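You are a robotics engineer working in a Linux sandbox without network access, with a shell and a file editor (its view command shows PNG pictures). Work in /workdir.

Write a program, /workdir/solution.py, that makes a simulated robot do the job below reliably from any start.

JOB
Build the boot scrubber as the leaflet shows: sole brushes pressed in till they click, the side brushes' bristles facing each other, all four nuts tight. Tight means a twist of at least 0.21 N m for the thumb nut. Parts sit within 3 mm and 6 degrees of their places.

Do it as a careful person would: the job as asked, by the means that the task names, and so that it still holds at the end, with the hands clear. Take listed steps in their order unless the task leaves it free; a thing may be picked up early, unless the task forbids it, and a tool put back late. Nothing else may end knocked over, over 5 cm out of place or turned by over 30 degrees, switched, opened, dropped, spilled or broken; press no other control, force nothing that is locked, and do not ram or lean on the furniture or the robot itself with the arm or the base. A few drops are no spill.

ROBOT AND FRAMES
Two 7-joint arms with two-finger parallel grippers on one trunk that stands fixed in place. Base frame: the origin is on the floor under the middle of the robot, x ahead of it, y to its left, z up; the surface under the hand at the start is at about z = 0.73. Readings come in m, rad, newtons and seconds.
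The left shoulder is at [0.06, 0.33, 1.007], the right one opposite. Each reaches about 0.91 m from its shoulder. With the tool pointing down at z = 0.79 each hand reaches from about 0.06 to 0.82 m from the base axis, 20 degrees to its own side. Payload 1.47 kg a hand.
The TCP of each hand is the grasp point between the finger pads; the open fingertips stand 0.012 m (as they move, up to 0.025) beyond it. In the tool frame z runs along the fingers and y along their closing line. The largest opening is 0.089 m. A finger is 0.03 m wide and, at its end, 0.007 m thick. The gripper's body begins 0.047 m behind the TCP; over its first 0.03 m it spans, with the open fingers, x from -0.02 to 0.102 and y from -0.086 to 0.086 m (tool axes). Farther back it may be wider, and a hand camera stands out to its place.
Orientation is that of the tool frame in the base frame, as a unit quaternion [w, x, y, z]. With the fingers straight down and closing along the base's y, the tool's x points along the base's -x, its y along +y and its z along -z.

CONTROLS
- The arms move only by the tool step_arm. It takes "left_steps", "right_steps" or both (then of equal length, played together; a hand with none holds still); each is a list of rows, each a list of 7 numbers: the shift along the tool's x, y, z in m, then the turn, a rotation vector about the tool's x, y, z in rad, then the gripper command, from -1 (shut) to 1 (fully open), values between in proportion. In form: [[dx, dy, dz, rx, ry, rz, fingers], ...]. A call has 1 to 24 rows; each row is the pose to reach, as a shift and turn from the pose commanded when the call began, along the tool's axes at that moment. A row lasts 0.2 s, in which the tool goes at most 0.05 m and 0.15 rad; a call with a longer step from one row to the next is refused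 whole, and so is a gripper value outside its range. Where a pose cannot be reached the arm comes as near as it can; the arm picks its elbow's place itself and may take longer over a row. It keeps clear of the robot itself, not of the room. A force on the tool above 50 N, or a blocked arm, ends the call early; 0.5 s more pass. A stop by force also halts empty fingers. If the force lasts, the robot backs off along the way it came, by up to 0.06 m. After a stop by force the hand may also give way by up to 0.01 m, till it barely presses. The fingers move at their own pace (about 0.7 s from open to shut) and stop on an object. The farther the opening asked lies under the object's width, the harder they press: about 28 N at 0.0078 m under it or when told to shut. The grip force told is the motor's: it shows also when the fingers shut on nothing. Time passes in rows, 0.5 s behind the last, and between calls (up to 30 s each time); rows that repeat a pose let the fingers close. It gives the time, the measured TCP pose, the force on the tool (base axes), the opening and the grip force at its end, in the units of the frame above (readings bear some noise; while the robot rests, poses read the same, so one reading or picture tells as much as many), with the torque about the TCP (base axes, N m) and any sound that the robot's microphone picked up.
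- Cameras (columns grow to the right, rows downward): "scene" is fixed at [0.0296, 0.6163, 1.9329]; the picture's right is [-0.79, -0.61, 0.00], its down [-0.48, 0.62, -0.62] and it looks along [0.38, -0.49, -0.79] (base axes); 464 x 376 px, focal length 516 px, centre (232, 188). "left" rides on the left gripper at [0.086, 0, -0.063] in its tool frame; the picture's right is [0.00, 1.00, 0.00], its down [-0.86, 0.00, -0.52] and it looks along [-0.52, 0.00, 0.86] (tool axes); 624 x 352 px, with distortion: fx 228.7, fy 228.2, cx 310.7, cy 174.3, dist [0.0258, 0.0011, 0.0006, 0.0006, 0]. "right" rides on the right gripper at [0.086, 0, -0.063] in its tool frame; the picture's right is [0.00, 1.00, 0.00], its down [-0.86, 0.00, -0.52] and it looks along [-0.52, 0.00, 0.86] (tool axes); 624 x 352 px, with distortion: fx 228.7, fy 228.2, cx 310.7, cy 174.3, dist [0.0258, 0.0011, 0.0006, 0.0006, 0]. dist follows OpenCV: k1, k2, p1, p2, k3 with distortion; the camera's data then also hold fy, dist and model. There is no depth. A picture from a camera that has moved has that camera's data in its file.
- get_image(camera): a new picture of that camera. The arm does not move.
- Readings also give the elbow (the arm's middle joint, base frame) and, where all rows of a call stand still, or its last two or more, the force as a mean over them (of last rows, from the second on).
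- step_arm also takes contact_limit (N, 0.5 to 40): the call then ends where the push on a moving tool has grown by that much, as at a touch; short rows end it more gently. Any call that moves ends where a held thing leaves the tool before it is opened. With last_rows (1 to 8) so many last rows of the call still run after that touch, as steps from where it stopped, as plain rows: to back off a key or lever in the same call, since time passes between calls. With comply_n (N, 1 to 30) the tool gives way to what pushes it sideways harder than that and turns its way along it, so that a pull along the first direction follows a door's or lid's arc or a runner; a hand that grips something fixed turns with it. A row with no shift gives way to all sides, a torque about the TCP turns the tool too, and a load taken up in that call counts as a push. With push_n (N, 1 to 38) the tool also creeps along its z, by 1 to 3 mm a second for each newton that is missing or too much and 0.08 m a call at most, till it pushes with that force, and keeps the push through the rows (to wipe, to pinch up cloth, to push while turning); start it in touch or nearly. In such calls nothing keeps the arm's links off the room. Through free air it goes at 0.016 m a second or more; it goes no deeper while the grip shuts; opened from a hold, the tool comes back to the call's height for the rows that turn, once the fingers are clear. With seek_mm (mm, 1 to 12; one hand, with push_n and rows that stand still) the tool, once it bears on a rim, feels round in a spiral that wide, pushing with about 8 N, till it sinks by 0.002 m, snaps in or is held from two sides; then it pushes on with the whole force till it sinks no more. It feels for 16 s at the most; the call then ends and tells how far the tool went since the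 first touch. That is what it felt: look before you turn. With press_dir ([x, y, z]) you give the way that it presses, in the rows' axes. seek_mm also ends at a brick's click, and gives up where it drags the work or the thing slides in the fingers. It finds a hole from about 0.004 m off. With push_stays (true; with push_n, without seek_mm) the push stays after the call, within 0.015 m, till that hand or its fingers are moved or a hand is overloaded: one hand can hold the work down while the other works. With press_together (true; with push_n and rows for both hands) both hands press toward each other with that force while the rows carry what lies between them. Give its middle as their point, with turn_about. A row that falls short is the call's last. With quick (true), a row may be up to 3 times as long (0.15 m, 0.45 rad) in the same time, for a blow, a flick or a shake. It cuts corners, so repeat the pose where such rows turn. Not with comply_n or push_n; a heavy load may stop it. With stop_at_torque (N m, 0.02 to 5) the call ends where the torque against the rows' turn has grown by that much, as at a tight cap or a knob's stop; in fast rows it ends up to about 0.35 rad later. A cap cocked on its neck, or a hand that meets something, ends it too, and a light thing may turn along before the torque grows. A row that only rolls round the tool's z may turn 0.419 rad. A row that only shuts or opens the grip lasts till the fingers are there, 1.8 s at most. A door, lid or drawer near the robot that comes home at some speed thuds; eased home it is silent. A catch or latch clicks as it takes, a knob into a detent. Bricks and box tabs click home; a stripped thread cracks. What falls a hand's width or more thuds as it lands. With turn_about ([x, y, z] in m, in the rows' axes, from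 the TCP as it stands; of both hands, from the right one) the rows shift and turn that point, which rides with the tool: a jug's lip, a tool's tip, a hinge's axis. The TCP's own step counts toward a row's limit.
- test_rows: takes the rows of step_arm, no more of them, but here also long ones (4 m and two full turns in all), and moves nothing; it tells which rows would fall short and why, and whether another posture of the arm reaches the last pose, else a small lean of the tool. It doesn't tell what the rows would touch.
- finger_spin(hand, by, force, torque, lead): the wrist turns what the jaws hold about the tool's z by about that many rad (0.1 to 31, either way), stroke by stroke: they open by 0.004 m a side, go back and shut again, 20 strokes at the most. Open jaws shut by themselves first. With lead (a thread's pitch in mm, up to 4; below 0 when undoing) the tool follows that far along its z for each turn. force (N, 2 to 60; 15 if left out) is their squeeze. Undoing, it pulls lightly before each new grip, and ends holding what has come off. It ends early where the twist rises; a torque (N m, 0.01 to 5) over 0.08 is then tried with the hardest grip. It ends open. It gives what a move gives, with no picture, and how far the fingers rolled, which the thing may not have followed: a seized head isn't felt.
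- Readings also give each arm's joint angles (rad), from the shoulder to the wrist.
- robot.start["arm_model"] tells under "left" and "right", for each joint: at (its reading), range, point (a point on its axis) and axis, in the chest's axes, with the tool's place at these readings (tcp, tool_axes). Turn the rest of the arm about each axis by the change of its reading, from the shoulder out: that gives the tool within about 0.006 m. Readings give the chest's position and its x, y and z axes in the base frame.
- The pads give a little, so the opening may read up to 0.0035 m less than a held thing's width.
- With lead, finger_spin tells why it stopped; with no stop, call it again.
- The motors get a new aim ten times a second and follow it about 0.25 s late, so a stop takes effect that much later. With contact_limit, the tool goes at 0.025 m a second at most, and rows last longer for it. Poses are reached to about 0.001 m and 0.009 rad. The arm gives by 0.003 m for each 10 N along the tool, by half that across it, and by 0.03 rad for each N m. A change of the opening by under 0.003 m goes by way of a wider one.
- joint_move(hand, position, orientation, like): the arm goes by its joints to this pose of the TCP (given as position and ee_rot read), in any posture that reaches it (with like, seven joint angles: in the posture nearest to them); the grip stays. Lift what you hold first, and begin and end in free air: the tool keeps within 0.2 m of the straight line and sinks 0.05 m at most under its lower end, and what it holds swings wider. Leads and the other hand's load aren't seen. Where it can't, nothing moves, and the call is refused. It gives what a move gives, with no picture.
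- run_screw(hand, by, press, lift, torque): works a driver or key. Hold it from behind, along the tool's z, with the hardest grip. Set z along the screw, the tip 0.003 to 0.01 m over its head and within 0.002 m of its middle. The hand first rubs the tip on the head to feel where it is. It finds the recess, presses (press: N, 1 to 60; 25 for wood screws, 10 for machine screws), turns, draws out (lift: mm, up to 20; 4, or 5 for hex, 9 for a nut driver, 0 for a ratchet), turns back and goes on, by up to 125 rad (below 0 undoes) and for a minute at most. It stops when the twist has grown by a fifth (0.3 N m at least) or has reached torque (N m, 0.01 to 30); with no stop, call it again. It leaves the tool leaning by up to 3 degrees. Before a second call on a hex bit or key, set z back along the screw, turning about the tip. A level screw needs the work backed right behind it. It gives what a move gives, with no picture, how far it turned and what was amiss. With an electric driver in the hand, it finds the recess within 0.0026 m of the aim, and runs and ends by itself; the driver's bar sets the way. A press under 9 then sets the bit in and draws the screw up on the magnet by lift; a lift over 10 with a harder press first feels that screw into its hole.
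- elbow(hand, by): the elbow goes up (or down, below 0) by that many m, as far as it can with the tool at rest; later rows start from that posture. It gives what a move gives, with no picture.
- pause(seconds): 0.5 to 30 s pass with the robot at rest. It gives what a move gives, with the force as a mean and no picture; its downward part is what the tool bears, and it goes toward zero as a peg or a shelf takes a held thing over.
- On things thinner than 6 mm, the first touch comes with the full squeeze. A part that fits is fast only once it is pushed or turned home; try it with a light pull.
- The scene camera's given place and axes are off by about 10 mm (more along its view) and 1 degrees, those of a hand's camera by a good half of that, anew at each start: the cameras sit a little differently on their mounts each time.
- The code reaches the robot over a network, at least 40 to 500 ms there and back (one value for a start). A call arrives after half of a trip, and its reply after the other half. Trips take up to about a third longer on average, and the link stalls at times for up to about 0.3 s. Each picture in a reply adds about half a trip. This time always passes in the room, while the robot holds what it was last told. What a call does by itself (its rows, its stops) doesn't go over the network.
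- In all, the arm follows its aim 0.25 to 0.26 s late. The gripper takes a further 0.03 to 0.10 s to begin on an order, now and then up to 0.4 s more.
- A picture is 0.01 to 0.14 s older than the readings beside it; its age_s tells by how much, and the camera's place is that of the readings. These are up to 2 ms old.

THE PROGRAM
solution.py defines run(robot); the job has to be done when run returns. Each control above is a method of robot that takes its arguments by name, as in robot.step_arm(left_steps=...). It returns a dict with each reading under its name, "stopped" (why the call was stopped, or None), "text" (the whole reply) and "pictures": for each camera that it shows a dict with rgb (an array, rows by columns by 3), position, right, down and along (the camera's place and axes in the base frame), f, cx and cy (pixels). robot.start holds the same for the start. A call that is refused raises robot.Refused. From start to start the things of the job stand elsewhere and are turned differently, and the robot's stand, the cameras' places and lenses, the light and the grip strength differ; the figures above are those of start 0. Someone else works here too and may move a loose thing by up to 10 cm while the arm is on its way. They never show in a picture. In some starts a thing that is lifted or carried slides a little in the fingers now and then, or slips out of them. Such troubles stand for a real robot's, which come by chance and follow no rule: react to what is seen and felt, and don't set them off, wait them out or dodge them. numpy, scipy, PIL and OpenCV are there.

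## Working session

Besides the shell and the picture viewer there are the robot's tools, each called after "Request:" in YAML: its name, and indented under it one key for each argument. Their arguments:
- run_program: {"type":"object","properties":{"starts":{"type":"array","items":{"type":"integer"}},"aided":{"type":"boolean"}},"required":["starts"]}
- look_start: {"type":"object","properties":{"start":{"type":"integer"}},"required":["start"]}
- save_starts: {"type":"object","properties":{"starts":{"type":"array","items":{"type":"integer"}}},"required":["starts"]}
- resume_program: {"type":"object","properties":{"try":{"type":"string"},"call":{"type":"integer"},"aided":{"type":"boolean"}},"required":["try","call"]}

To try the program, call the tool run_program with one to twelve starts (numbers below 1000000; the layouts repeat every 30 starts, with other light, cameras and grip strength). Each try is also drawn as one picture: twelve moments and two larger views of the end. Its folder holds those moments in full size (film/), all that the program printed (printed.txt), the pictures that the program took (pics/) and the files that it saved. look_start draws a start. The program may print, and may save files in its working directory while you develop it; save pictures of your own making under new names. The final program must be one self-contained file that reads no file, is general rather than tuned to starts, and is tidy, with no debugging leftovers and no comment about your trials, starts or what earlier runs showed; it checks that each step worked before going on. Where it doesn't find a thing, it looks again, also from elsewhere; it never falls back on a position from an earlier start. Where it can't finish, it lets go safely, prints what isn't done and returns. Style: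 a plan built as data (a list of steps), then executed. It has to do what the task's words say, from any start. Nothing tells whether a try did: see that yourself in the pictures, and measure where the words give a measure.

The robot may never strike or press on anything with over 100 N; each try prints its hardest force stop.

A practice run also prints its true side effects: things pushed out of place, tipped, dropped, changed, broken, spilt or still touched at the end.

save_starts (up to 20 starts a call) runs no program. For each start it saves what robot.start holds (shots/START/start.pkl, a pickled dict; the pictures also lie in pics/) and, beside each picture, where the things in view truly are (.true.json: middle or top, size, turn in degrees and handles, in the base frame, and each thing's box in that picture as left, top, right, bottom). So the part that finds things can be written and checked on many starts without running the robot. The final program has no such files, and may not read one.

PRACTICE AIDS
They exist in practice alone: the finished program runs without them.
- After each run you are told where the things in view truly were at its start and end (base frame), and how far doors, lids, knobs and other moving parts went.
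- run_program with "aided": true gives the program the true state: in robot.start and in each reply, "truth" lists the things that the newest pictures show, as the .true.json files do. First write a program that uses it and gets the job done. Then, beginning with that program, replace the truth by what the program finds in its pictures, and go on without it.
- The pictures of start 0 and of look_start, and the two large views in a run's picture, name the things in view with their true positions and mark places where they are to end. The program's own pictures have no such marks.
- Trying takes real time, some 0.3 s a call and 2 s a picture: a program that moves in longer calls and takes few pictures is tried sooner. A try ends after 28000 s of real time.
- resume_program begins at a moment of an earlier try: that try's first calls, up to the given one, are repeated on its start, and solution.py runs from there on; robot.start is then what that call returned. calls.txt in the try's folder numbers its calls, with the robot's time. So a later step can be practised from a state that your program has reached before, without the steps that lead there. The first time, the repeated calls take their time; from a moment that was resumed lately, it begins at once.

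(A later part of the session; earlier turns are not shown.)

```bash
cd /workdir; cat src/s3*.py
```

```text
# --------------------------------------------------------------------------------- the arms

CLICKS = {'snap', 'click'}
GIVE = np.array([0.00015, 0.00015, 0.0003, 0.03, 0.03, 0.03])  # of an arm pointing down, per N and per N m


class Chain:
    """The kinematics of one arm, which is kept with its elbow straight up as far as may be."""

    SWIVEL = 2  # the joint that takes the elbow aside

    def __init__(self, model, chest):
        self.home, self.limits = np.array(model['at']), np.array(model['range'])
        self.points, self.axes = carry(chest, model['point']), unit(np.array(model['axis']) @ chest[:3, :3].T)
        self.tool = chest @ pose(model['tcp'], Rotation.from_matrix(np.transpose(model['tool_axes'])).as_matrix())
        self.shoulder = self.points[0]

    def forward(self, angles):
        """The tool's pose, and a point on each joint's axis with its direction."""
        rotation, shift, points, axes = np.eye(3), np.zeros(3), [], []
        for point, axis, change in zip(self.points, self.axes, angles - self.home):
            points.append(rotation @ point + shift)
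            axes.append(rotation @ axis)
            rotation = rotation @ turn(axis * change)
            shift = points[-1] - rotation @ point
        return pose(shift, rotation) @ self.tool, np.array(points), np.array(axes)

    def forearm(self, angles):
        """Points from the elbow to the wrist."""
        _, joints, _ = self.forward(angles)
        return np.linspace(joints[3], joints[5], 9)

    def wrist(self, target):
        flange = carry(target, -0.247 * Z)
        outward = flange - self.shoulder
        return flange - 0.076 * unit(outward - target[:3, 2] * (outward @ target[:3, 2]))

    def stretch(self, target):
        return length(self.wrist(target) - self.shoulder)

    def room(self, angles):
        return np.minimum(angles - self.limits[:, 0], self.limits[:, 1] - angles).min()

    def approach(self, angles, target, may_swivel):
        """The posture in which the least motion of the joints brings the tool to a pose, or None."""
        for _ in range(40):
            frame, points, axes = self.forward(angles)
            error = np.r_[target[:3, 3] - frame[:3, 3], 0.3 * turn_of(target[:3, :3] @ frame[:3, :3].T)]
            if length(error) < 2e-4:
                return angles
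            jacobian = np.r_[np.cross(axes, frame[:3, 3] - points).T, 0.3 * axes.T]
            jacobian[:, self.SWIVEL] *= may_swivel
            step = jacobian.T @ np.linalg.solve(jacobian @ jacobian.T + 1e-4 * np.eye(6), error)
            angles = angles + step * min(1, 0.5 / np.abs(step[:6]).max())
        return None

    def solve(self, target, margin=0.04):
        """Joint angles for a pose of the tool, or None if it is out of comfortable reach."""
        if not 0.13 < self.stretch(target) < 0.642:
            return None
        outward = self.wrist(target) - self.shoulder
        bearing = np.arctan2(outward[1], outward[0]) * self.axes[0, 2]
        angles = self.approach(np.array([bearing, 0.2, 0, 1.9, 0, 1.0, 0]), target, may_swivel=False)
        if angles is None:
            return None
        angles[6] = (angles[6] + np.pi) % (2 * np.pi) - np.pi
        return angles if self.room(angles) > margin and angles[3] > 0.6 and angles[5] > 0.15 else None


class Arm:
    """One arm with its gripper and camera. `aim` is the commanded pose, `pose` the measured one."""

    def __init__(self, robot, name):
        start = robot.start
        self.robot, self.name, self.side = robot, name, 1 if name == 'left' else -1
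        self.chain = Chain(start['arm_model'][name], pose(start['chest position'], np.transpose(start['chest axes'])))
        self.mount, self.bias, self.gain = CAMERA.copy(), np.zeros(6), np.ones(3, np.float32)
        self.rest = pose([0.30, self.side * 0.36, 1.22], downward(self.side * np.pi / 2))
        self.opening, self.sounds = OPEN, set()
        self.held, self.move = None, None  # the part in the tool's frame, and the move that took it
        self.read(start)
        self.aim = self.pose.copy()

    def read(self, reply):
        w, x, y, z = reply[self.name + '_ee_rot']
        self.pose = pose(reply[self.name + '_position'], Rotation.from_quat([x, y, z, w]).as_matrix())
        self.force = np.array(reply[self.name + '_contact_force'])
        self.torque = np.array(reply[self.name + '_ft_torque'])
        self.angles = np.array(reply[self.name + '_joint angles'])
        self.gap = reply[self.name + '_finger_gap']

    def call(self, control, **arguments):
        """Runs a control and returns why it was stopped, or ''."""
        try:
            reply = getattr(self.robot, control)(**arguments)
        except self.robot.Refused as refusal:
            raise Refusal(f'{control} was refused: {refusal}')
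        self.read(reply)
        self.sounds |= {word for line in reply['text'].splitlines() if line.startswith('heard')
                        for word in line.replace(',', ' ').split()}
        stopped = reply['stopped'] or ''
        if 'left the tool' in stopped:
            self.aim = self.pose.copy()
            raise Setback(f'the part slipped from the {self.name} hand')
        return stopped

    def rows(self, targets, **options):
        steps = [inverse(self.aim) @ target for target in targets]
        grip = float(np.clip(2 * self.opening / OPEN - 1, -1, 1))
        rows = [[*step[:3, 3].tolist(), *turn_of(step).tolist(), grip] for step in steps]
        return self.call('step_arm', **{self.name + '_steps': rows}, **options)

    def is_off(self):
        error = inverse(self.pose) @ self.aim
        return length(error[:3, 3]) > 0.003 or length(turn_of(error)) > 0.018

    def arrive(self, target):
        """Notes the commanded pose. A push may have displaced it, which shows once the hand is free."""
        self.aim = target
        if self.is_off() and length(self.force) < 3:
            self.call('pause', seconds=0.5)
            if self.is_off():
                self.aim = self.pose.copy()

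    def line(self, target, step=0.03, settle=0, touch=None):
        """Moves straight to a pose. With `touch` it stops at that force; tells whether it arrived."""
        start, move = self.aim, inverse(self.aim) @ target
        count = int(np.ceil(max(min(length(move[:3, 3]) / step, 24 - settle), length(turn_of(move)) / 0.12, 1)))
        targets = [between(start, target, (k + 1) / count) for k in range(count)] + [target] * settle
        stopped = self.rows(targets, **({'contact_limit': touch} if touch else {}))
        if not stopped:
            self.arrive(target)
        elif "on the row's line" in stopped:
            way = target[:3, 3] - start[:3, 3]
            share = (self.pose[:3, 3] - start[:3, 3]) @ way / max(way @ way, 1e-12)
            self.aim = between(start, target, np.clip(share, 0, 1))
        else:
            self.aim = self.pose.copy()
            if not touch:
                raise Setback(f'the {self.name} arm was stopped: {stopped}')
        return not stopped

    def follow(self, targets, touch):
        """Passes through a list of poses, unless it meets something with that force. Tells whether it arrived."""
        for first in range(0, len(targets), 24):
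            stretch = targets[first:first + 24]
            if self.rows(stretch, contact_limit=touch):
                self.aim = self.pose.copy()
                return False
            self.arrive(stretch[-1])
            if length(self.pose[:3, 3] - stretch[-1][:3, 3]) > 0.015:
                raise Setback(f'the {self.name} hand fell short on its way')
        return True

    def sink(self, depth):
        """Goes gently down till it touches, by `depth` at most."""
        count = int(np.ceil(max(depth, 0.001) / 0.03))
        for _ in range(count):
            if not self.line(shifted(self.aim, -depth / count * Z), step=0.00125, touch=3):
                return

    def swing(self, target, angles):
        """Goes to a pose by the joints. Tells whether the robot found a way there."""
        x, y, z, w = Rotation.from_matrix(target[:3, :3]).as_quat().tolist()
        try:
            stopped = self.call('joint_move', hand=self.name, position=target[:3, 3].tolist(),
                                orientation=[w, x, y, z], like=angles.tolist())
        except Refusal:
            return False
        self.aim = self.pose.copy() if stopped else target
        if stopped:
            raise Setback(f'the {self.name} arm was stopped: {stopped}')
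        return True

    def raise_elbow(self):
        if abs(self.angles[Chain.SWIVEL]) > 0.25:
            with contextlib.suppress(Refusal):
                self.call('elbow', hand=self.name, by=0.2)

    def grip(self, opening):
        self.opening = min(opening, OPEN)
        if self.rows([self.aim]):
            self.aim = self.pose.copy()

    def exact(self, target):
        """The aim that brings the tool to a nearby pose, given how it lags behind its present aim."""
        lag = np.r_[self.aim[:3, 3] - self.pose[:3, 3], turn_of(self.aim[:3, :3] @ self.pose[:3, :3].T)]
        return twisted(target, np.clip(lag, -0.003, 0.003), target[:3, 3])

    def press(self, force, seek=None):
        """Pushes straight down and eases off; with `seek` it first feels round for a hole that many mm away."""
        self.rows([self.aim] * 3, push_n=force, press_dir=(-self.aim[2, :3]).tolist(),
                  **({'seek_mm': seek} if seek else {}))
        pressed = self.aim = self.pose.copy()
        if length(self.force) > 4 or length(self.torque) > 0.3:
            self.aim = twisted(pressed, -GIVE * np.r_[self.force, self.torque], pressed[:3, 3])
            self.line(pressed, step=0.005)

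    def is_empty(self):
        return self.gap < 0.003

    def holds_squarely(self):
        return -0.0045 < self.gap - self.move.grasp.width < 0.002

    def has_clicked(self):
        return bool(self.sounds & CLICKS)

    def height_over(self, goal):
        return (self.pose @ self.held.pose)[2, 3] - goal[2, 3]

    def tool_for(self, goal, height):
        """The tool's pose that holds the part at some height over a goal."""
        return shifted(goal, height * Z) @ inverse(self.held.pose)

    def solids(self):
        """The hand and the arm's links, where they stand now."""
        _, joints, _ = self.chain.forward(self.angles)
        links = [beam(a, b, unit(np.cross(b - a, Z + 0.01)), 0.11, 0.11) for a, b in (joints[[0, 3]], joints[[3, 5]])]
        return (fingers(self.gap) + HAND).at(self.pose) + bundle(links)

    def load(self):
        return self.held.solids.at(self.pose) if self.held else Solids()

    def outline(self):
        """Points on the hand and on what it holds, in the tool's frame."""
        points = [HAND_SKIN, finger_skin(self.gap)[::3]]
        return np.concatenate(points + ([carry(self.held.pose, self.held.kind.skin[::2])] if self.held else []))
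```

```bash
cd /workdir; cat src/s4*.py
```

```text
# ------------------------------------------------------------------------ finding the parts

def is_red(rgb):
    red, green, _, total = channels(rgb)
    return ramp((red - green) / total, 0.16, 0.22) * ramp(red, 95, 125)


def is_brown(rgb):
    red, green, _, total = channels(rgb)
    return ramp((red - green) / total, 0.04, 0.08) * ramp(green, 75, 55) * ramp(red, 135, 110)


def is_black(rgb):
    red, green, blue, total = channels(rgb)
    return ramp(total, 200, 140) * ramp(np.abs(red - blue) / total, 0.12, 0.07) * ramp((green - red) / total, 0.07, 0.04)


def is_wood(rgb):
    return ramp(rgb[..., 0] - rgb[..., 2], 20, 120)


def is_white(rgb):
    red, _, blue, total = channels(rgb)
    return ramp(rgb.min(-1), 110, 150) * ramp(np.abs(red - blue) / total, 0.09, 0.05)


def is_steel(rgb):
    total = channels(rgb)[3]
    return ramp(total, 240, 300) * ramp(np.ptp(rgb, axis=-1) / total, 0.07, 0.04)


@dataclass(eq=False)
class Sign:
    """A patch of colour that gives a part away, and the ways in which the part may rest there."""
    kind: Kind
    test: object
    patch: Solids
    spot: tuple
    height: float
    rests: list
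    least: float


def rests(rolls, turns):
    return [turn(2 * np.pi * k / turns * Z) @ turn(np.radians(roll) * X) for roll in rolls for k in range(turns)]


def strip(half_length, half_width):
    return box(span(half_length), span(half_width), span(1))


SIGNS = [
    Sign(SOLE, is_brown, strip(0.057, 0.016), (0, 0, 0.029), 0.028, rests([0], 1) + rests([90], 2), 0.3),
    Sign(SOLE, is_wood, strip(0.06, 0.009), (0, 0.018, 0.009), 0.036, rests([90], 2), 0.25),
    Sign(SIDE, is_black, strip(0.085, 0.012), (0, 0.025, 0.02), 0.025, rests([0, 90], 2), 0.15),
    Sign(SIDE, is_wood, strip(0.095, 0.013), (0, 0, 0.04), 0.04, rests([0], 2), 0.1),
    Sign(SIDE, is_wood, strip(0.095, 0.02), (0, -0.013, 0.02), 0.051, rests([-90], 1) + rests([-65], 2), 0.3),
    Sign(BAR, is_white, strip(0.07, 0.003), (0, 0, 0.047), 0.047, rests([0], 1), 0.2),
    Sign(BAR, is_white, strip(0.07, 0.003), (0, 0, 0.047), 0.034, rests([35, 58], 2), 0.2),
    Sign(BAR, is_steel, strip(0.07, 0.024), (0, 0, 0.024), 0.008, rests([90], 1) + rests([68], 2), 0.3),
    Sign(SLEEVE, is_white, cylinder(0.01, span(1)), (0, 0, 0.045), 0.045, rests([0], 1), 0.25),
    Sign(SLEEVE, is_white, strip(0.0225, 0.007), (0, 0, 0.0225), 0.016, [turn(np.pi / 2 * Y)], 0.25),
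    Sign(NUT, is_red, cylinder(0.013, span(1)), (0, 0, 0.0105), 0.012, rests([0, 180], 1) + rests([25], 6) + rests([65, 90], 10), 0.15)]
# Along which lines, given by y and z, a long part has a telling colour, and what of it may hide them.
STRIPES = {SOLE: (is_brown, [(0, 0.032)], SOLE_BLOCK), SIDE: (is_black, [(0.03, 0.02)], SIDE_BLOCK),
           BAR: (is_steel, [(0, 0.0481), (0, -0.0001), (0.0031, 0.024), (-0.0031, 0.024)], BAR.solids)}
PERCHES = (0.0, 0.02, 0.04, 0.06, 0.08, 0.1)  # how far above the floor a part may have come to rest
# How else a long part may lie: off the middle of its sign, with one end up, or leaning to one side.
MISHAPS = ([pose(shift * X) for shift in span(0.018)] + [spin(pitch * Y) for pitch in either_way(0.12, 0.3, 0.5)[1:]]
           + [spin(roll * X) for roll in span(0.4)])
ON_FLOOR = stiffness_of([0.01, 0.01, 1e-6, 1e-6, 1e-6, 0.1])


@dataclass(eq=False)
class Part:
    kind: Kind
    pose: np.ndarray
    score: float = 0.0

    @property
    def middle(self):
        return carry(self.pose, self.kind.middle)

    @property
    def solids(self):
        return self.kind.solids.at(self.pose)

    @property
    def tilt(self):
        return angle(self.pose[:3, 2], Z)

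    @property
    def is_toppled(self):
        return self.tilt > 0.9

    def refit(self, views, stiffness, reaches, others):
        kind = self.kind
        frame, score, _ = fit(views, kind.lying_edges if self.is_toppled else kind.edges, self.pose, kind.middle,
                              stiffness, reaches, kind.solids, others.near(self.middle, 0.2))
        return Part(kind, frame, score * (0.7 + 0.3 * colour_shown(*STRIPES[kind], frame, views)) if kind in STRIPES else score)

    def sought(self, views, stiffness, others):
        """The part fitted afresh. Its long edges would match just as well if it had shifted along them."""
        shifts = [0.0] if self.kind.is_round else either_way(0.008, 0.016)
        fits = [Part(self.kind, self.pose @ pose(shift * X)).refit(views, stiffness, (0.004, 0.003, 0.002, 0.0015), others)
                for shift in shifts]
        return max(fits, key=lambda part: part.score + 0.04 * (part is fits[0]))


def colour_shown(test, lines, body, frame, views):
    """How well the pictures show a stripe of colour on a long part in some pose."""
    points, shares = carry(frame, [[x, y, z] for y, z in lines for x in np.linspace(-0.05, 0.05, 14)]), []
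    for view in views:
        pixels, seen = view.project(points)
        seen &= ~(view.blockers + body.at(frame)).hide(view.camera[:3, 3], points)
        shares.extend(test(view.colours(pixels[None]))[0][seen])
    return ramp(np.mean(shares), 0, 0.3) if shares else 0.5


def bluntness(view, bar, height):
    """How widely the picture smears the long edge at some height of a bar that lies flat."""
    across = np.linspace(-0.004, 0.004, 33)
    points = carry(bar.pose, [[[x, 0.003 * np.sign(bar.pose[2, 1]), height + z] for z in across]
                              for x in np.linspace(-0.06, 0.06, 60)])
    pixels, seen = view.project(points)
    seen = seen.all(1) & ~view.blockers.hide(view.camera[:3, 3], points[:, 0])
    change = np.abs(np.diff(view.colours(pixels), axis=1)).sum(2)[seen] ** 2
    return np.median(change.sum(1) / change.max(1)) if seen.any() else np.nan


def is_reversed(bar, views):
    """Whether a bar that lies flat has its chamfers along the edge that was taken for its foot."""
    return np.nansum([np.log(bluntness(view, bar, 0.0) / bluntness(view, bar, 0.048)) for view in views]) > 0.02


def floor_height(station, points):
    local = carry(inverse(station), points)
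    height = np.full(local.shape[:-1], TABLE)
    for (xs, ys), level in ((BOARD_SPAN, BOARD), (PLATE_SPAN, PLATE)):
        height[(local[..., 0] > xs[0]) & (local[..., 0] < xs[1]) & (np.abs(local[..., 1]) < ys[1])] = level
    return height


def best_views(views, point, count):
    """The nearest pictures that show a point."""
    showing = [view for view in views if view.project(point[None])[1][0]
               and not view.blockers.hide(view.camera[:3, 3], point[None])[0]]
    return sorted(showing, key=lambda view: length(view.camera[:3, 3] - point))[:count]


def likelihood(points, clues):
    """How likely a part is at some points, given the places where those of its kind were last."""
    distance = np.min([length((points - clue)[..., :2]) for clue in clues], 0) if clues else 0
    return 1 - 0.3 * ramp(distance, 0.12, 0.2)


def spots_of(sign, views, station, perch, clues):
    """Frames under the places where the sign shows best, if it stands on a perch of some height."""
    pitch, reach = 0.002, sign.patch.halves[0, 0] + 0.014
    grid = level_grid(np.eye(4), (-0.29, 0.4), span(0.62), 0, ZOOM * pitch)
    points = carry(station, grid)
    points[..., 2] = floor_height(station, points) + perch + sign.height
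    yaws = [0.0] if sign.patch.rounds[0] else np.arange(36) * np.pi / 36
    inner, outer = sign.patch, sign.patch.grown(0.008)
    share = np.prod(inner.halves[0, :2]) / np.prod(outer.halves[0, :2])
    score, frame = best_match(consensus(views, points, sign.test), grid, {
        yaw: (stencil(inner, yaw, reach, pitch) - stencil(outer, yaw, reach, pitch)) / (1 - share) for yaw in yaws})
    cells = finer(grid)
    score *= likelihood(carry(station, cells), clues) ** 2
    for _ in range(sign.kind.count + 6):
        if score.max() < sign.least:
            break
        found = frame(peak(score))
        yield shifted(station @ found, (floor_height(np.eye(4), found[:3, 3]) + perch) * Z)
        score[outer.at(found).grown(0.004).distance(cells.reshape(-1, 3)).reshape(score.shape) < 0] = 0


def identify(sign, spot, views, station, others):
    """The part in that pose which explains the pictures of a spot best."""
    kind, views = sign.kind, best_views(views, carry(spot, sign.height * Z), 6)
    if not views:
        return Part(kind, spot)
    loose = stiffness_of([0.002, 0.002, 0.001] + [0.1 if kind.is_round else 0.02] * 3)

    def tried(rest, change=np.eye(4)):
        frame = spot @ change @ pose(rotation=rest) @ pose(-np.array(sign.spot))
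        guess = Part(kind, shifted(frame, (spot[2, 3] - carry(frame, kind.skin)[:, 2].min()) * Z))
        return guess.refit(views, loose, (0.008, 0.005, 0.003), others), rest

    guesses = []
    for rest in sign.rests:
        guesses.append(tried(rest))
        if kind.is_round and guesses[-1][0].score > 0.75:
            break
    guesses.sort(key=lambda guess: -guess[0].score)
    if guesses[0][0].score < 0.15:
        return guesses[0][0]
    if not kind.is_round and guesses[0][0].score < 0.7:
        guesses += [tried(rest, change) for _, rest in guesses[:2] for change in MISHAPS]
        guesses.sort(key=lambda guess: -guess[0].score)
    best = max((guess.refit(views, loose, (0.005, 0.003, 0.003, 0.002, 0.0015), others) for guess, _ in guesses[:3]),
               key=lambda guess: guess.score)
    if not kind.is_round:
        best = best.sought(views, stiffness_of([0.002] * 3 + [0.08, 0.03, 0.03], best.pose[:3, :3]), others)
    return settled(best, views, station, others)


def settled(part, views, station, others):
    """The part laid squarely on its floor, unless the pictures show that it leans or rests on something."""
    if part.kind is NUT and part.tilt < 0.16 and part.pose[2, 3] < floor_height(station, part.middle) - 0.0028:
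        # Its knob is too low to be standing on the boss.
        part = Part(NUT, part.pose @ pose(0.021 * Z, turn(np.pi * Y))).refit(views, ON_FLOOR, (0.002,), others)
    kind, up = part.kind, part.pose[:3, 2]
    if kind.is_round:
        across = unit(np.cross(Z, up)) if abs(up[2]) < 0.995 else station[:3, 1]
        across = unit(across - up * (across @ up))
        part = Part(kind, pose(part.pose[:3, 3], np.c_[np.cross(across, up), across, up]), part.score)
    top = max((sign * axis for axis in part.pose[:3, :3].T for sign in (1, -1)), key=lambda axis: axis[2])
    level = twisted(part.pose, np.r_[0, 0, 0, angle(top, Z) * unit(np.cross(top, Z))], part.middle)
    points = carry(level, kind.skin)
    gap = (points[:, 2] - floor_height(station, points)).min()
    if angle(top, Z) > (0.16 if kind.is_round else 0.06) or gap > 0.004:
        return part
    level = Part(kind, shifted(level, -gap * (gap > -0.004) * Z)).refit(views, ON_FLOOR, (0.003, 0.002, 0.0015), others)
    return level if level.score > part.score - 0.1 else part


def confirmed(part, views, station, others):
    """A part seen earlier, fitted afresh to new pictures."""
    views = best_views(views, part.middle, 6)
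    if not views:
        return Part(part.kind, part.pose)
    loose = stiffness_of([0.002, 0.002, 0.001, 0.02, 0.02, 0.02])
    return settled(part.sought(views, loose, others), views, station, others)


def overlap(first, second):
    points = np.r_[carry(second.pose, second.kind.skin), second.solids.frames[:, :3, 3]]
    return clearance(first.solids, points) < -0.003 or length(first.middle - second.middle) < 0.012


def plausibility(part, views, station, others, loose):
    """A real part cuts into nothing, rests on something and shows in several pictures."""
    points = carry(part.pose, part.kind.skin)
    if np.mean(others.distance(points) < -0.001) > 0.09 or clearance(others, part.middle[None]) < 0:
        return 0.0
    floors = FLOORS.at(station)
    supports = floors + FITTINGS.at(station) + others + bundle(other.solids for other in loose)
    doubts = [clearance(floors, points) < -0.0035, clearance(supports, points) > 0.005,
              len(best_views(views, part.middle, 3)) < 3]
    return 0.8 ** sum(doubts)


def find_parts(kind, count, views, station, others, earlier):
    """Up to `count` parts of a kind that are not among the `others`, the best seen first.

    `earlier` lists parts of all kinds where they were last known to be.
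    """
    found, clues = [], [part.middle for part in earlier if part.kind is kind]
    spots = ((sign, spot) for perch in PERCHES for sign in SIGNS if sign.kind is kind
             for spot in spots_of(sign, views, station, perch, clues))
    for sign, spot in spots if count else ():
        taken = others + bundle(part.solids for part in found if part.score > 0.6)
        if clearance(taken, carry(spot, [0.8 * sign.height * Z])) > 0:
            part = identify(sign, spot, views, station, others)
            part.score *= likelihood(part.middle, clues) * plausibility(part, views, station, others, earlier)
            rivals = [other for other in found if overlap(other, part)]
            if part.score > max([0.4] + [rival.score for rival in rivals]):
                found = [other for other in found if other not in rivals] + [part]
        if sum(part.score > 0.6 for part in found) >= count:
            break
    return sorted(found, key=lambda part: -part.score)[:count]


def leaflet_frame(x, y, yaw):
    return pose([x, y, TABLE], turn(yaw * Z) @ turn(LEAFLET_LEAN * Y))


def find_leaflet(views, station):
    """The leaflet that stands behind the base, from the white margins of its foot and sides."""
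    def margins(out):
        half = LEAFLET_WIDTH / 2
        return ([[0, y, -out] for y in np.linspace(-half, half, 14)[1:-1]]
                + [[0, y, z] for y in span(half + out) for z in np.linspace(0.02, 0.2, 8)])

    frames = np.array([station @ leaflet_frame(*place) for place in itertools.product(
        np.arange(0.17, 0.25, 0.008), np.arange(-0.08, 0.081, 0.008), np.arange(-0.24, 0.25, 0.03))])
    points = np.array(margins(-0.006) + margins(0.006)) @ frames[:, :3, :3].swapaxes(1, 2) + frames[:, None, :3, 3]
    score = 0
    for view in views:
        pixels, seen = view.project(points)
        inside, outside = np.split(ramp(view.colours(pixels).min(-1), 90, 150), 2, axis=1)
        score = score + ((inside - outside) * np.logical_and(*np.split(seen, 2, axis=1))).sum(1)
    return LEAFLET.at(frames[score.argmax()])
```

```bash
cd /workdir; cat src/s5*.py
```

```text
# --------------------------------------------------------------------------------- the plan

@dataclass(eq=False)
class Step:
    text: str
    kind: Kind
    seat: np.ndarray    # the part's final pose in the station's frame
    rise: float         # how far above that it meets the walls or the studs
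    past: float         # how far above it, at most, the part is past every rim on which it could catch
    proud: float = 0.0  # how far above it the part is let go, to be screwed down


def seat_at(x, y, height, yaw=0.0):
    return pose([x, y, PLATE + height], turn(yaw * Z))


def corner(x, y):
    return ('far ' if x > 0 else 'near ') + ('left' if y > 0 else 'right')


PLAN = (
    [Step(f'sole brush in the {name} pocket', SOLE, seat_at(POCKETS[index], 0, 0, np.pi / 2), 0.008, 0.005)
     for name, index in (('far', 2), ('near', 0), ('middle', 1))]
    + [Step(f'mud bar in the {name} slot', BAR, seat_at(x, 0, 0, np.pi / 2), 0.020, 0.015)
       for name, x in zip(('near', 'far'), SLOTS)]
    + [Step(f'sleeve on the {corner(x, y)} stud', SLEEVE, seat_at(x, y, 0), 0.099, 0.07) for x, y in STUDS]
    + [Step(f'{name} side brush on its studs', SIDE, seat_at(0, y, 0.045, yaw), 0.054, 0.03)
       for name, y, yaw in (('left', 0.092, np.pi), ('right', -0.092, 0.0))]
    + [Step(f'thumb nut tight on the {corner(x, y)} stud', NUT, seat_at(x, y, 0.085), 0.014, 0.0115, 0.008)
       for x, y in STUDS])


# ----------------------------------------------------------------------------------- grasps

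@dataclass(eq=False)
class Grasp:
    tool: np.ndarray  # in the part's frame
    width: float
    pitch: float
    cost: float
    is_straight: bool


def grasps_of(kind, width, height, depths, offsets, pitches, yaws=(0.0,), rolls=(0.0,)):
    """Ways to pinch a part at some height over its middle, the fingertips reaching `depth` past that point."""
    grasps = []
    for depth, offset, pitch, yaw, roll in itertools.product(depths, offsets, pitches, yaws, rolls):
        along, aside = (0, offset) if kind.is_round else (offset, 0)
        tool = (pose(kind.middle, turn(roll * X)) @ pose([along, 0, height], downward(yaw, pitch))
                @ pose([aside, 0, depth - fingertip(width)]))
        cost = 100 * (depths[0] - depth) + (60 if kind.is_round else 20) * abs(offset) + 2 * abs(pitch)
        if kind.solids.distance(carry(tool, HAND_SKIN)).min() > 0.004:
            grasps.append(Grasp(tool, width, pitch, cost + 0.1 * (pitch < 0), pitch == 0 and aside == 0))
    return sorted(grasps, key=lambda grasp: grasp.cost)


GRASPS = {
    SOLE: grasps_of(SOLE, 0.036, -0.008, (0.008, 0.003), either_way(0.006, 0.012, 0.025), either_way(0.15, 0.3)),
    BAR: grasps_of(BAR, 0.006, 0.012, (0.010, 0.001), either_way(0.02), either_way(0.2, 0.4)),
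    SLEEVE: grasps_of(SLEEVE, 0.02, 0.0165, (0.007, 0.003), either_way(0.008), either_way(0.25, 0.5, 0.8, 1.0, 1.5)),
    SIDE: grasps_of(SIDE, 0.051, 0.008, (0.010, 0.004), either_way(0.02, 0.04), either_way(0.2), (0.0, np.pi)),
    NUT: grasps_of(NUT, 0.029, 0.0025, (0.0065, 0.004), either_way(0.008),
                   either_way(0.3, 0.6, 0.8, 1.0, 1.25, 1.5, 1.85))}
GRASPS[NUT] += grasps_of(NUT, 0.029, 0.0025, (0.0,), either_way(0.008, 0.011), either_way(2.5, 2.65)[1:])
# For the long parts when they have toppled over.
SIDEWAYS = {
    SOLE: grasps_of(SOLE, 0.04, 0.008, (0.008,), either_way(0.04), (0.0,), (0.0, np.pi), [np.pi / 2]),
    BAR: grasps_of(BAR, 0.048, 0.0, (0.005, 0.0017, 0.0), either_way(0.03, 0.04, 0.052), (0.0,), (0.0, np.pi), [np.pi / 2]),
    SIDE: grasps_of(SIDE, 0.04, -0.004, (0.008,), either_way(0.04), (0.0,), (0.0, np.pi), span(np.pi / 2))}
# Shut fingers just over a sole brush's bristles.
PRESS = Grasp(pose((0.046 + fingertip(0.0)) * Z, downward(0.0)), 0.0, 0.0, 0.0, True)
LOOK_BACK = 0.07


def alike(kind, frame):
    """The poses in which the part fills the same place."""
    count = 12 if kind.is_round else 1 if kind is SIDE else 2
    frames = [frame @ spin(2 * np.pi * k / count * Z) for k in range(count)]
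    if kind is SLEEVE and abs(frame[2, 2]) < 0.7:
        frames += [each @ pose(2 * kind.middle, turn(np.pi * Y)) for each in frames]
    return frames


def attitude_of(part):
    """The way a part is set down when it is only to be moved: upright, or on its side as it lies."""
    if not part.is_toppled:
        return np.eye(3)
    return turn(np.pi / 2 * (Y if part.kind.is_round else X * np.sign(part.pose[2, 1])))


def grasps_for(part):
    return SIDEWAYS[part.kind] if part.is_toppled and not part.kind.is_round else GRASPS[part.kind]


def set_down(place, grasp):
    """The poses in which a part may be let go at a place. A nut may lean there, since it topples onto its boss."""
    lean = np.clip(grasp.pitch, -1.05, 1.05) - grasp.pitch
    if place.kind is not NUT or place.is_toppled or not lean:
        return alike(place.kind, place.pose)
    lowest = min(carry(spin(lean * Y), NUT.skin)[:, 2].min(),
                 carry(spin(lean * Y) @ grasp.tool, finger_skin(grasp.width))[:, 2].min() - 0.002)
    return [frame @ shifted(spin(lean * Y), -lowest * Z) for frame in alike(NUT, place.pose)]


@dataclass(eq=False)
class Move:
    """An arm takes a part with a grasp and brings it to a place."""
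    arm: Arm
    part: Part
    hold: np.ndarray  # the part's pose, among those alike, to which the grasp refers
    grasp: Grasp
    opening: float
    place: Part
    goal: np.ndarray  # the part's pose when it is let go
    is_final: bool
    cost: float
    onward: object = None  # the other arm's move, if that takes the part over in the air


class Planner:
    """Chooses the part, the arm and the grasp for a step, by way of a free spot if need be."""

    def __init__(self, arms, station, fixed, loose, shunned):
        self.arms, self.station, self.fixed, self.loose = arms, station, fixed, loose
        self.floors, self.shunned, self.known = FLOORS.at(station), shunned, {}

    def obstacles(self, without=None):
        return self.fixed + TRUNK + bundle(part.solids for part in self.loose if part is not without)

    def stance(self, arm, tool, width, obstacles, away, rooms):
        """The cost of gripping at a pose and the room to leave beside each finger, or None.

        The hand must also be able to draw back by the shift `away`.
        """
        stretches = [arm.chain.stretch(frame) for frame in (tool, shifted(tool, away))]
        if min(stretches) < 0.14 or max(stretches) > 0.64 or tool[2, 2] > -0.45:
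            return None
        if any(length(carry(tool, -0.2 * Z)[:2] - other.rest[:2, 3]) < 0.15 for other in self.arms if other is not arm):
            return None
        obstacles, shut = obstacles.near(tool[:3, 3], 0.32), carry(tool, finger_skin(width))
        body = carry(tool, HAND_SKIN)
        if clearance(self.floors, np.r_[shut, body]) < 0.0012:
            return None
        close = obstacles.near(tool[:3, 3], 0.13)
        free = min(clearance(obstacles, body) - 0.002, clearance(close, shut))
        if free < 0.0015:
            return None
        best = None
        for room in rooms:
            opened = carry(tool, finger_skin(min(width + 2 * room, OPEN)))
            left = min(free, clearance(close, opened), clearance(self.floors, opened) + 0.006)
            if len(rooms) > 1:
                left = min(left, room)
            if best and left <= best[0]:
                continue
            best = left, room
            if left >= 0.008:
                break
        if best[0] < 0.0015 or clearance(obstacles, body + away) < 0.0035:
            return None
        for frame in (tool, shifted(tool, away)):
            angles = arm.chain.solve(frame, 0.12)
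            if angles is None or clearance(self.fixed, arm.chain.forearm(angles)) < 0.06:
                return None
        strain = ramp(max(stretches), 0.58, 0.64) + ramp(min(stretches), 0.22, 0.14)
        mishaps = sum(other is arm and length(frame[:3, 3] - tool[:3, 3]) < 0.02
                      and length(turn_of(inverse(frame) @ tool)) < 0.7 for other, frame in self.shunned)
        return 2 * ramp(best[0], 0.008, 0.0015) ** 2 + 0.5 * strain + mishaps ** 2, best[1]

    def best_stance(self, arm, grasp, frames, obstacles, away, rooms):
        """The cheapest stance among like poses of a part: its cost, its room and that pose."""
        def outlook(frame):
            tool = frame @ grasp.tool
            return 0.15 * (1 + tool[:2, 0] @ unit(self.station[:2, 3] - tool[:2, 3] + 1e-6))

        best = None
        for frame in sorted(frames, key=outlook):
            if best and outlook(frame) >= best[0]:
                break
            tool = frame @ grasp.tool
            shift = -LOOK_BACK * tool[:3, 2] if away is None else away
            stance = self.stance(arm, tool, grasp.width, obstacles, shift, rooms)
            if stance and (not best or stance[0] + outlook(frame) < best[0]):
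                best = stance[0] + outlook(frame), stance[1], frame
        return best

    def taking(self, arm, grasp, part, lifted):
        key = arm, grasp, part
            self.known[key] = self.best_stance(arm, grasp, alike(part.kind, part.pose), self.obstacles(lifted),
                                               None, (0.012, 0.008, 0.0055, 0.004, 0.003))

    def leaving(self, arm, grasp, place, rise, lifted):
        key = arm, grasp, place, rise
            self.known[key] = self.best_stance(arm, grasp, set_down(place, grasp), self.obstacles(lifted),
                                               (rise + 0.014) * Z, (0.003,))

    def move(self, part, place, rise, is_final, lifted, limit=np.inf):
        """The cheapest way to bring a part to a place in one go, or None."""
        best = None
        for grasp, arm in itertools.product(grasps_for(part), self.arms):
            if grasp.cost + 0.2 >= limit:
                break
            if is_final and part.kind is NUT and not grasp.is_straight:
                continue
            if max(length(thing.middle[:2] - arm.chain.shoulder[:2]) for thing in (part, place)) > 0.85:
                continue
            start = self.taking(arm, grasp, part, lifted)
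            end = start and grasp.cost + start[0] < limit and self.leaving(arm, grasp, place, rise, lifted)
            if end and grasp.cost + start[0] + end[0] < limit:
                limit = grasp.cost + start[0] + end[0]
                best = Move(arm, part, start[2], grasp, grasp.width + 2 * start[1], place, end[2], is_final, limit)
        return best

    def meeting(self, giver, first, taker, second):
        """A pose in the air at which one arm can take a part from the other, or None."""
        reaching = carry(second.tool, np.r_[HAND_SKIN, finger_skin(second.width + 0.024)])
        if clearance((HAND + fingers(first.width + 0.01)).at(first.tool), reaching) < 0.016:
            return None
        down, across = unit(first.tool[:3, 2] + second.tool[:3, 2]), unit(first.tool[:3, 2] - second.tool[:3, 2])
        level = np.c_[giver.side * X, -giver.side * Y, -Z] @ np.array([np.cross(across, down), across, down])
        for y, x, yaw in itertools.product(either_way(0.1), (0.5, 0.42, 0.58), either_way(0.4, 0.8)):
            frame = pose([x, y, STUD_TOP + 0.09], turn(yaw * Z) @ level) @ pose(-first.tool[:3, 3])
            if all(self.stance(arm, frame @ grasp.tool, grasp.width, self.obstacles().grown(0.015),
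                               -LOOK_BACK * (frame @ grasp.tool)[:3, 2], (0.012,))
                   for arm, grasp in ((giver, first), (taker, second))):
                return frame
        return None

    def relay(self, part, seat, rise):
        """A way to right a toppled part, by handing it from one arm to the other; or None."""
        ways = [(first.cost + start[0] + second.cost + end[0], giver, first, start, taker, second, end)
                for giver, taker in itertools.permutations(self.arms)
                for first in SIDEWAYS.get(part.kind, []) if (start := self.taking(giver, first, part, part))
                for second in GRASPS[part.kind] if (end := self.leaving(taker, second, seat, rise, part))]
        for _, giver, first, start, taker, second, end in sorted(ways, key=lambda way: way[0]):
            frame = self.meeting(giver, first, taker, second)
            if frame is not None:
                place = Part(part.kind, frame)
                onward = Move(taker, place, frame, second, second.width + 0.024, seat, end[2], True, 0.0)
                return Move(giver, part, start[2], first, first.width + 2 * start[1], place, frame, False, 0.0, onward)
        return None

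    def free_spots(self, kind, attitude=np.eye(3)):
        """Places on the board for a part, those that both arms reach well coming first."""
        obstacles, spots = self.obstacles(), []
        lying = pose(rotation=attitude) @ pose(-kind.middle)
        lying = shifted(lying, -carry(lying, kind.skin)[:, 2].min() * Z)
        yaws = np.pi / 2 * np.arange(4 if kind is SIDE or attitude[2, 2] < 0.5 else 1 if kind.is_round else 2)
        for x, y, yaw in itertools.product((-0.176, -0.13, -0.07, 0.0, 0.07), np.arange(-0.39, 0.4, 0.03), yaws):
            frame = self.station @ pose([x, y, BOARD], turn(yaw * Z)) @ lying
            points = carry(frame, kind.skin[::3])
            rim = points + 0.008 * unit((points - carry(frame, kind.middle)) * [1, 1, 0])
            if (floor_height(self.station, rim) == BOARD).all():
                room = clearance(obstacles.near(frame[:3, 3], 0.16), points)
                if room > 0.012:
                    reach = [length(frame[:2, 3] - arm.chain.shoulder[:2]) for arm in self.arms]
                    cost = max(reach) + 0.3 * ramp(room, 0.05, 0.012) + 0.3 * ramp(min(reach), 0.33, 0.23)
                    spots.append((cost, Part(kind, frame)))
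        return [spot for _, spot in sorted(spots, key=lambda entry: entry[0])[:30]]

    def make_room(self, parts):
        """Shifts one of the parts just as it lies, or else one of their neighbours, to a free spot."""
        def nearness(other):
            return min(clearance(part.solids, carry(other.pose, other.kind.skin)) for part in parts)

        for part in sorted(self.loose, key=nearness)[:len(parts) + 3]:
            for spot in self.free_spots(part.kind, attitude_of(part)):
                move = self.move(part, spot, 0.0, False, part)
                if move:
                    return move
        return None

    def shelter(self, arm):
        """A free spot for the part that an arm holds, and the part's pose when it is let go there."""
        source = arm.move.part
        for attitude in (np.eye(3), attitude_of(source)):
            for spot in sorted(self.free_spots(source.kind, attitude), key=lambda spot: length(spot.middle - arm.pose[:3, 3])):
                stance = self.leaving(arm, arm.move.grasp, spot, 0.0, None)
                if stance:
                    return spot, stance[2]
        return source, arm.move.hold

    def handiest(self, part, grasp):
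        """The arm that is best placed to work on a fitted part, and the part's pose to which the grasp refers."""
        stances = [(stance[0], arm, stance[2]) for arm in self.arms
                   for stance in [self.leaving(arm, grasp, part, LOOK_BACK, None)] if stance]
        if not stances:
            raise Setback(f'no hand can get at the {part.kind.name}')
        return min(stances, key=lambda stance: stance[0])[1:]

    def choose(self, step):
        parts = [part for part in self.loose if part.kind is step.kind]
        if not parts:
            raise Setback(f'no loose {step.kind.name} is in sight')
        seat, rise, best = Part(step.kind, shifted(self.station @ step.seat, step.proud * Z)), step.rise - step.proud, None
        for part in parts:
            best = self.move(part, seat, rise, True, part, best.cost if best else np.inf) or best
        limit = best.cost - 1.5 if best else np.inf
        for spot, part in itertools.product(self.free_spots(step.kind) if limit > 1.5 else [], parts):
            move = self.move(part, spot, 0.0, False, part, limit)
            onward = move and self.move(spot, seat, rise, True, None, limit - move.cost)
            if onward:
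                best, limit = move, move.cost + onward.cost - 0.5
        for part in parts:
            best = best or self.relay(part, seat, rise)
        best = best or self.make_room(parts)
        if not best:
            raise Setback(f'no hand can get at a {step.kind.name}')
        return best
```

```bash
cd /workdir; sed -n 1,300p src/s6*.py
```

```text
# -------------------------------------------------------------------- moving and looking round

HOVER = STUD_TOP + 0.03
HEADROOM = 0.012
SLIDE = 0.015  # how far a part may slide down in the fingers at a time
TOUR = [(0.03, 0.10, -1), (-0.08, 0.38, -1), (0.08, 0.31, 1), (-0.2, 0.08, 1), (-0.2, 0.33, 1)]
DETOURS = [(0, 0, 0), (0.07, 0.06, 0.7), (-0.03, -0.06, -0.7)]


def bend(start, goal, via, swivel, timing, count):
    """Poses along two straight legs; the tool turns during the share `timing` of the way."""
    corners = np.array([start[:2, 3], via, goal[:2, 3]])
    knots = np.cumsum(np.r_[0, length(np.diff(corners, axis=0)) + 0.001])
    shares = np.linspace(0, 1, count)
    turns, rest = ramp(shares, *timing)[:, None], turn_of(inverse(start) @ spin(-swivel * Z) @ goal)
    frames = np.tile(np.eye(4), (count, 1, 1))
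    frames[:, :2, 3] = np.transpose([np.interp(shares * knots[-1], knots, corner) for corner in corners.T])
    frames[:, :3, :3] = (Rotation.from_rotvec(turns * swivel * Z).as_matrix() @ start[:3, :3]
                         @ Rotation.from_rotvec(turns * rest).as_matrix())
    return frames


class Terrain:
    """A height map of the table, on which everything stands a little wider than it is."""

    PITCH = 0.003

    def __init__(self, station, solids):
        self.station, self.grid = station, level_grid(np.eye(4), (0, 1.2), span(0.9), 0, self.PITCH)
        self.floor, points = floor_height(station, self.grid), solids.skin(self.PITCH)
        heights = self.floor.copy()
        np.maximum.at(heights, self.cells(points), points[:, 2])
        self.heights = ndimage.maximum_filter(heights, 5)

    def cells(self, points):
        index = np.rint((points[..., :2] - self.grid[0, 0, :2]) / self.PITCH).astype(int)
        return tuple(np.moveaxis(np.clip(index, 0, np.array(self.floor.shape) - 1), -1, 0))

    def skim(self, frames, outline):
        """The poses at the heights at which an outline just clears everything."""
        points = outline @ frames[:, :3, :3].swapaxes(1, 2) + frames[:, None, :3, 3]
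        frames[:, 2, 3] += HEADROOM + (self.heights[self.cells(points)] - points[..., 2]).max(1)
        return frames

    def hazard(self, track):
        """How badly a part would fare if it fell on this track: from a height, near the edge, onto others."""
        cells = self.cells(track)
        near_edge = ramp(carry(inverse(self.station), track)[:, 0], -0.02, -0.22)
        on_others = self.heights[cells] > self.floor[cells] + 0.012
        harm = (track[:, 2] - self.floor[cells]) * (1 + 3 * near_edge + 2 * on_others)
        return length(np.diff(track, axis=0)) @ (harm[1:] + harm[:-1])


class Bench:
    """What is known of the table, and how the arms move over it and look at it."""

    def __init__(self, robot):
        self.robot, self.arms = robot, [Arm(robot, 'left'), Arm(robot, 'right')]
        self.station, self.leaflet, self.done, self.loose = None, Solids(), [], []
        self.astray = []  # parts where they left the fingers, till they are seen again
        self.parked, self.tours, self.shunned = set(), 0, []

    def built(self, steps=None):
        return (STUD_SOLIDS + bundle(step.kind.solids.at(step.seat) for step in steps or self.done)).at(self.station)

    def clutter(self, without=None):
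        return self.built() + bundle(part.solids for part in self.loose if part is not without)

    def planner(self):
        fixed = (FITTINGS + WALLS).at(self.station) + self.leaflet + self.built()
        return Planner(self.arms, self.station, fixed, self.loose, self.shunned)

    def view(self, arm, reply):
        return View(arm, reply['pictures'][arm.name], bundle(each.solids() for each in self.arms))

    def look(self, arm):
        return self.view(arm, self.robot.get_image(camera=arm.name))

    def has_room(self, arm, frame, room):
        """Whether the arm reaches a pose with that much room between its hand and the walls."""
        walls = Solids() if self.station is None else WALLS.at(self.station) + self.leaflet
        return clearance(walls, carry(frame, arm.outline())) > room and arm.chain.solve(frame) is not None

    def raised(self, arm, frame, level):
        """A pose within reach over the given one, in which the hand and its load are above a level."""
        frame = shifted(frame, max(0, level - carry(frame, arm.outline())[:, 2].min()) * Z)
        inward = unit((arm.chain.shoulder - frame[:3, 3]) * [1, 1, 0])
        for pull, way, roll in itertools.product((0, 0.01, 0.02, 0.04, 0.07, 0.1, 0.15),
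                                                 (inward, Y, -inward, unit(inward + Y)), (0, 0.3, -0.3)):
            target = shifted(frame, pull * way) @ spin(roll * Z)
            if self.has_room(arm, target, 0.025):
                return target
        raise Setback(f'the {arm.name} hand cannot get up from there')

    def rise(self, arm):
        """Goes straight up as far as there is room, and on to the height for travelling."""
        top, lifted = self.raised(arm, arm.aim, HOVER), arm.aim
        for height in np.arange(top[2, 3] - arm.aim[2, 3], 0.001, -0.01)[::-1]:
            if self.has_room(arm, shifted(arm.aim, height * Z), 0.025):
                lifted = shifted(arm.aim, height * Z)
            elif lifted is not arm.aim:
                break
        for target in (lifted, top):
            if not np.allclose(target, arm.aim, atol=0.002):
                arm.line(target, step=0.02, settle=1)

    def is_free(self, arm, postures):
        """Whether the hand and its load keep clear of everything as the joints pass through postures."""
        obstacles = TRUNK + bundle(other.solids() + other.load() for other in self.arms if other is not arm)
        if self.station is not None:
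            obstacles = obstacles + FLOORS.at(self.station) + self.planner().obstacles()
        outline, rooms = arm.outline(), []
        for first, second in itertools.pairwise(postures):
            for angles in np.linspace(first, second, 2 + int(np.abs(second - first).max() / 0.12)):
                frame = arm.chain.forward(angles)[0]
                rooms.append(clearance(obstacles.near(carry(frame, -0.1 * Z), 0.26), carry(frame, outline)))
        return min(rooms) > min(0.022, rooms[0] - 0.004, rooms[-1] - 0.004)

    def routes(self, arm, target):
        """Lists of poses that end at the target, the more direct ones first."""
        hub = np.array([0.42, arm.side * 0.15, 0])
        yield [target]
        for level, inset in ((HOVER + 0.06, 0), (HOVER + 0.03, 0.1), (HOVER + 0.16, 0), (HOVER + 0.12, 0.16)):
            first, last = (self.raised(arm, shifted(frame, inset * unit((hub - frame[:3, 3]) * [1, 1, 0])), level)
                           for frame in (arm.aim, target))
            yield from ([first, target], [last, target], [first, last, target])
        for yaw in (0, 1.5, -1.5, 2.5):
            yield [first, pose(hub + 1.12 * Z, downward(np.pi + yaw)), last, target]

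    def swing(self, arm, target):
        arm.raise_elbow()
        for route in self.routes(arm, target):
            postures = [arm.chain.solve(frame) for frame in route]
            if all(angles is not None for angles in postures) and self.is_free(arm, [arm.angles] + postures):
                self.parked.discard(arm)
                if all(arm.swing(frame, angles) for frame, angles in zip(route, postures)):
                    return
        raise Setback(f'the {arm.name} arm has no free way')

    def park(self, arm):
        if arm not in self.parked:
            self.swing(arm, arm.rest)
            self.parked.add(arm)

    def travel(self, arm, target):
        for other in self.arms:
            if other is not arm:
                self.park(other)
        self.swing(arm, target)

    def low_ways(self, arm, goal):
        """Lists of poses that skim over the table to above a goal, the least hazardous first."""
        start, outline = arm.aim, arm.outline()
        postures = [arm.chain.solve(frame) for frame in (start, goal)]
        if any(angles is None for angles in postures):
            return
        rough = (postures[1] - postures[0])[[0, 6]] @ np.sign(arm.chain.forward(postures[0])[2][[0, 6], 2])
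        swivel = rough + np.angle(complex(*goal[:2, 1]) / complex(*start[:2, 1]) * np.exp(-1j * rough))
        unknown = bundle(box(span(0.12, x), span(0.12, y), span(0.001, z + 0.02))
                         for x, y, z in (part.middle for part in self.astray))
        terrain = Terrain(self.station, FITTINGS.at(self.station) + self.leaflet + self.clutter() + unknown)
        vias = level_grid(self.station, (-0.2, 0.15), span(0.42), 0, 0.04)[..., :2].reshape(-1, 2)
        legs = length(vias - start[:2, 3]) + length(vias - goal[:2, 3])

        def hazard(way):
            frames = terrain.skim(bend(start, goal, way[0], swivel, way[2], 32), outline[::2])
            return terrain.hazard(np.r_[[start], frames, [goal]][:, :3] @ np.r_[arm.held.middle, 1])

        ways = [(via, leg, timing) for via, leg in zip(vias, legs) if leg < legs.min() + 0.3
                for timing in ((0, 0.5), (0.1, 0.9), (0.5, 1))]
        for via, leg, timing in sorted(ways, key=hazard)[:120]:
            count = 4 + int(max(leg / 0.008, (abs(swivel) + angle(start[:3, 2], goal[:3, 2])) / np.ptp(timing) / 0.07))
            frames = terrain.skim(bend(start, goal, via, swivel, timing, count), outline)
            frames[:, 2, 3] = ndimage.minimum_filter1d(ndimage.maximum_filter1d(frames[:, 2, 3], 7), 5)
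            frames[-1, 2, 3] = max(frames[-1, 2, 3], goal[2, 3])
            yield frames

    def can_follow(self, arm, frames):
        """Whether the arm gets through a list of poses, while its elbow drifts aside as it will."""
        chain, angles = arm.chain, arm.angles
        obstacles = WALLS.at(self.station) + bundle(other.solids() for other in self.arms if other is not arm)
        for frame in frames:
            angles = chain.approach(angles, frame, may_swivel=True)
            if (angles is None or chain.room(angles) < 0.1 or abs(angles[Chain.SWIVEL]) > 1.3
                    or not 0.13 < chain.stretch(frame) < 0.642 or clearance(obstacles, chain.forearm(angles)) < 0.08
                    or clearance(obstacles + TRUNK, carry(frame, HAND_SKIN)) < 0.004):
                return False
        return True

    def ferry(self, arm, goal):
        """Carries a part to above a goal, low over the table so that it cannot fall far."""
        self.account(self.done)
        for way in self.low_ways(arm, goal):
            frames = [between(first, second, share) for first, second in itertools.pairwise(way)
                      for count in [1 + int(length(second[:3, 3] - first[:3, 3]) / 0.04)]
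                      for share in np.arange(1, count + 1) / count]
            if self.can_follow(arm, [way[0]] + frames):
                if arm.line(way[0], step=0.008, touch=15) and arm.follow(frames, touch=8):
                    return arm.raise_elbow()
                arm.held = Part(arm.held.kind, shifted(arm.held.pose, -SLIDE * arm.pose[2, :3]))
                raise Setback(f'the {arm.held.kind.name} met something on its way and may have slid')
        self.rise(arm)
        self.travel(arm, self.raised(arm, goal, HOVER))

    def looks(self, arm, stops):
        """Pictures from poses given as x, y, z, yaw and pitch, each drawn in to where the arm reaches."""
        views, shoulder = [], arm.chain.shoulder[:2]
        if arm.opening < OPEN:
            arm.grip(OPEN)
        for x, y, z, yaw, pitch in stops:
            outward = [x, y] - shoulder
            place = shoulder + unit(outward) * np.clip(length(outward), 0.27, 0.62 if pitch else 0.66)
            with contextlib.suppress(Setback):
                self.travel(arm, self.raised(arm, pose([*place, z], downward(yaw, pitch)), HOVER))
                views.append(self.look(arm))
        return views

    def circle(self, arm, point):
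        """Close pictures of a point from all round."""
        x, y, _ = point
        bearing = np.arctan2(y - arm.chain.shoulder[1], x - arm.chain.shoulder[0])
        return self.looks(arm, [(x, y, 0.93, bearing + arm.side * (0.6 + 1.7 * k), 0) for k in range(4)])

    def tour(self, arm):
        """Pictures of the arm's half of the table, from other places on each round."""
        ahead, aside, swivel = DETOURS[self.tours % len(DETOURS)]
        return self.looks(arm, [(*carry(self.station, [x + ahead, arm.side * (y + aside), 1.0]),
                                 arm.side * (facing * np.pi / 2 + swivel), 0.3) for x, y, facing in TOUR])

    def find_station(self, views):
        """Finds the base, calibrates both cameras on it and finds all the parts."""
        for arm in self.arms:
            arm.gain = white_balance([view for view in views if view.arm is arm])
        self.station = find_plate(views)
        if self.station is None:
            raise Setback("the scrubber's base is not in sight")
        self.leaflet = LEAFLET.grown(0.04).at(self.station @ leaflet_frame(0.205, 0, 0))
        stations, survey = [], []
        for arm in self.arms:
            close, wide = self.circle(arm, self.station[:3, 3]), self.tour(arm)
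            if min(len(close), len(wide)) < 3:
                raise Setback(f'the {arm.name} camera could not be brought over the base')
            stations.append(calibrate(arm, close, wide + [view for view in views if view.arm is arm], self.station))
            survey += close + wide
        if length(stations[0][:3, 3] - stations[1][:3, 3]) > 0.002:
            raise Setback('the two cameras disagree about the base')
        self.station = between(*stations, 0.5)
        self.leaflet = find_leaflet(survey, self.station)
        self.find_loose(survey, [])

    def follow_station(self, views):
        """Moves the station's frame where the pictures show that the base has been pushed."""
        others = self.clutter() + bundle(arm.load() for arm in self.arms)
        stays, moved = (fit(views, BASE_EDGES, self.station, PLATE * Z, ON_FLOOR, reaches, others=others)
                        for reaches in ((), (0.005, 0.003, 0.002, 0.001)))
        if moved[1] > max(0.45, stays[1] + 0.1) and moved[2] > 30:
            self.station = moved[0]

    def account(self, fitted):
        """Forgets where parts left the fingers, unless one of their kind is still missing."""
        parts = fitted + [part for part in self.loose if part.score > 0.55] + [arm.held for arm in self.arms if arm.held]
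        self.astray = [part for part in self.astray if sum(other.kind is part.kind for other in parts) < part.kind.count]

    def find_loose(self, views, fitted):
        """Brings the list of loose parts up to date, given the steps whose parts are fitted."""
        built = self.built(fitted) + self.leaflet + WALLS.at(self.station)
        for kind in KINDS:
            count = kind.count - sum(step.kind is kind for step in fitted)
            known = [confirmed(part, views, self.station, built) for part in self.loose if part.kind is kind]
            if sum(part.score > 0.55 for part in known) != count:
                known = find_parts(kind, count, views, self.station, built, self.loose + self.astray)
            self.loose = [part for part in self.loose if part.kind is not kind] + known
        self.account(fitted)

    def survey(self):
        """Pictures of the whole table, and close ones of the place where a part was last let go."""
        self.tours += 1
        views = []
        for arm in self.arms:
            views += self.tour(arm)
            for part in self.astray[-1:]:
                if (part.middle[1] > 0) == (arm.side > 0):
                    views += self.circle(arm, part.middle)
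        self.follow_station(views)
        return views


# ---------------------------------------------------------------------------------- the work

NEARLY_THERE = stiffness_of([0.004, 0.004, 0.0005, 0.01, 0.01, 0.03])
LYING_THERE = stiffness_of([0.004, 0.004, 0.0005, 0.05, 0.05, 0.03])
IN_HAND = [0.003, 0.0004, 0.004, 0.003, 0.02, 0.004]
TWIST, THREAD_PITCH = 0.3, 1.25
ROUNDS = 16


class Job(Bench):
    """Carries out the steps of the plan."""
```

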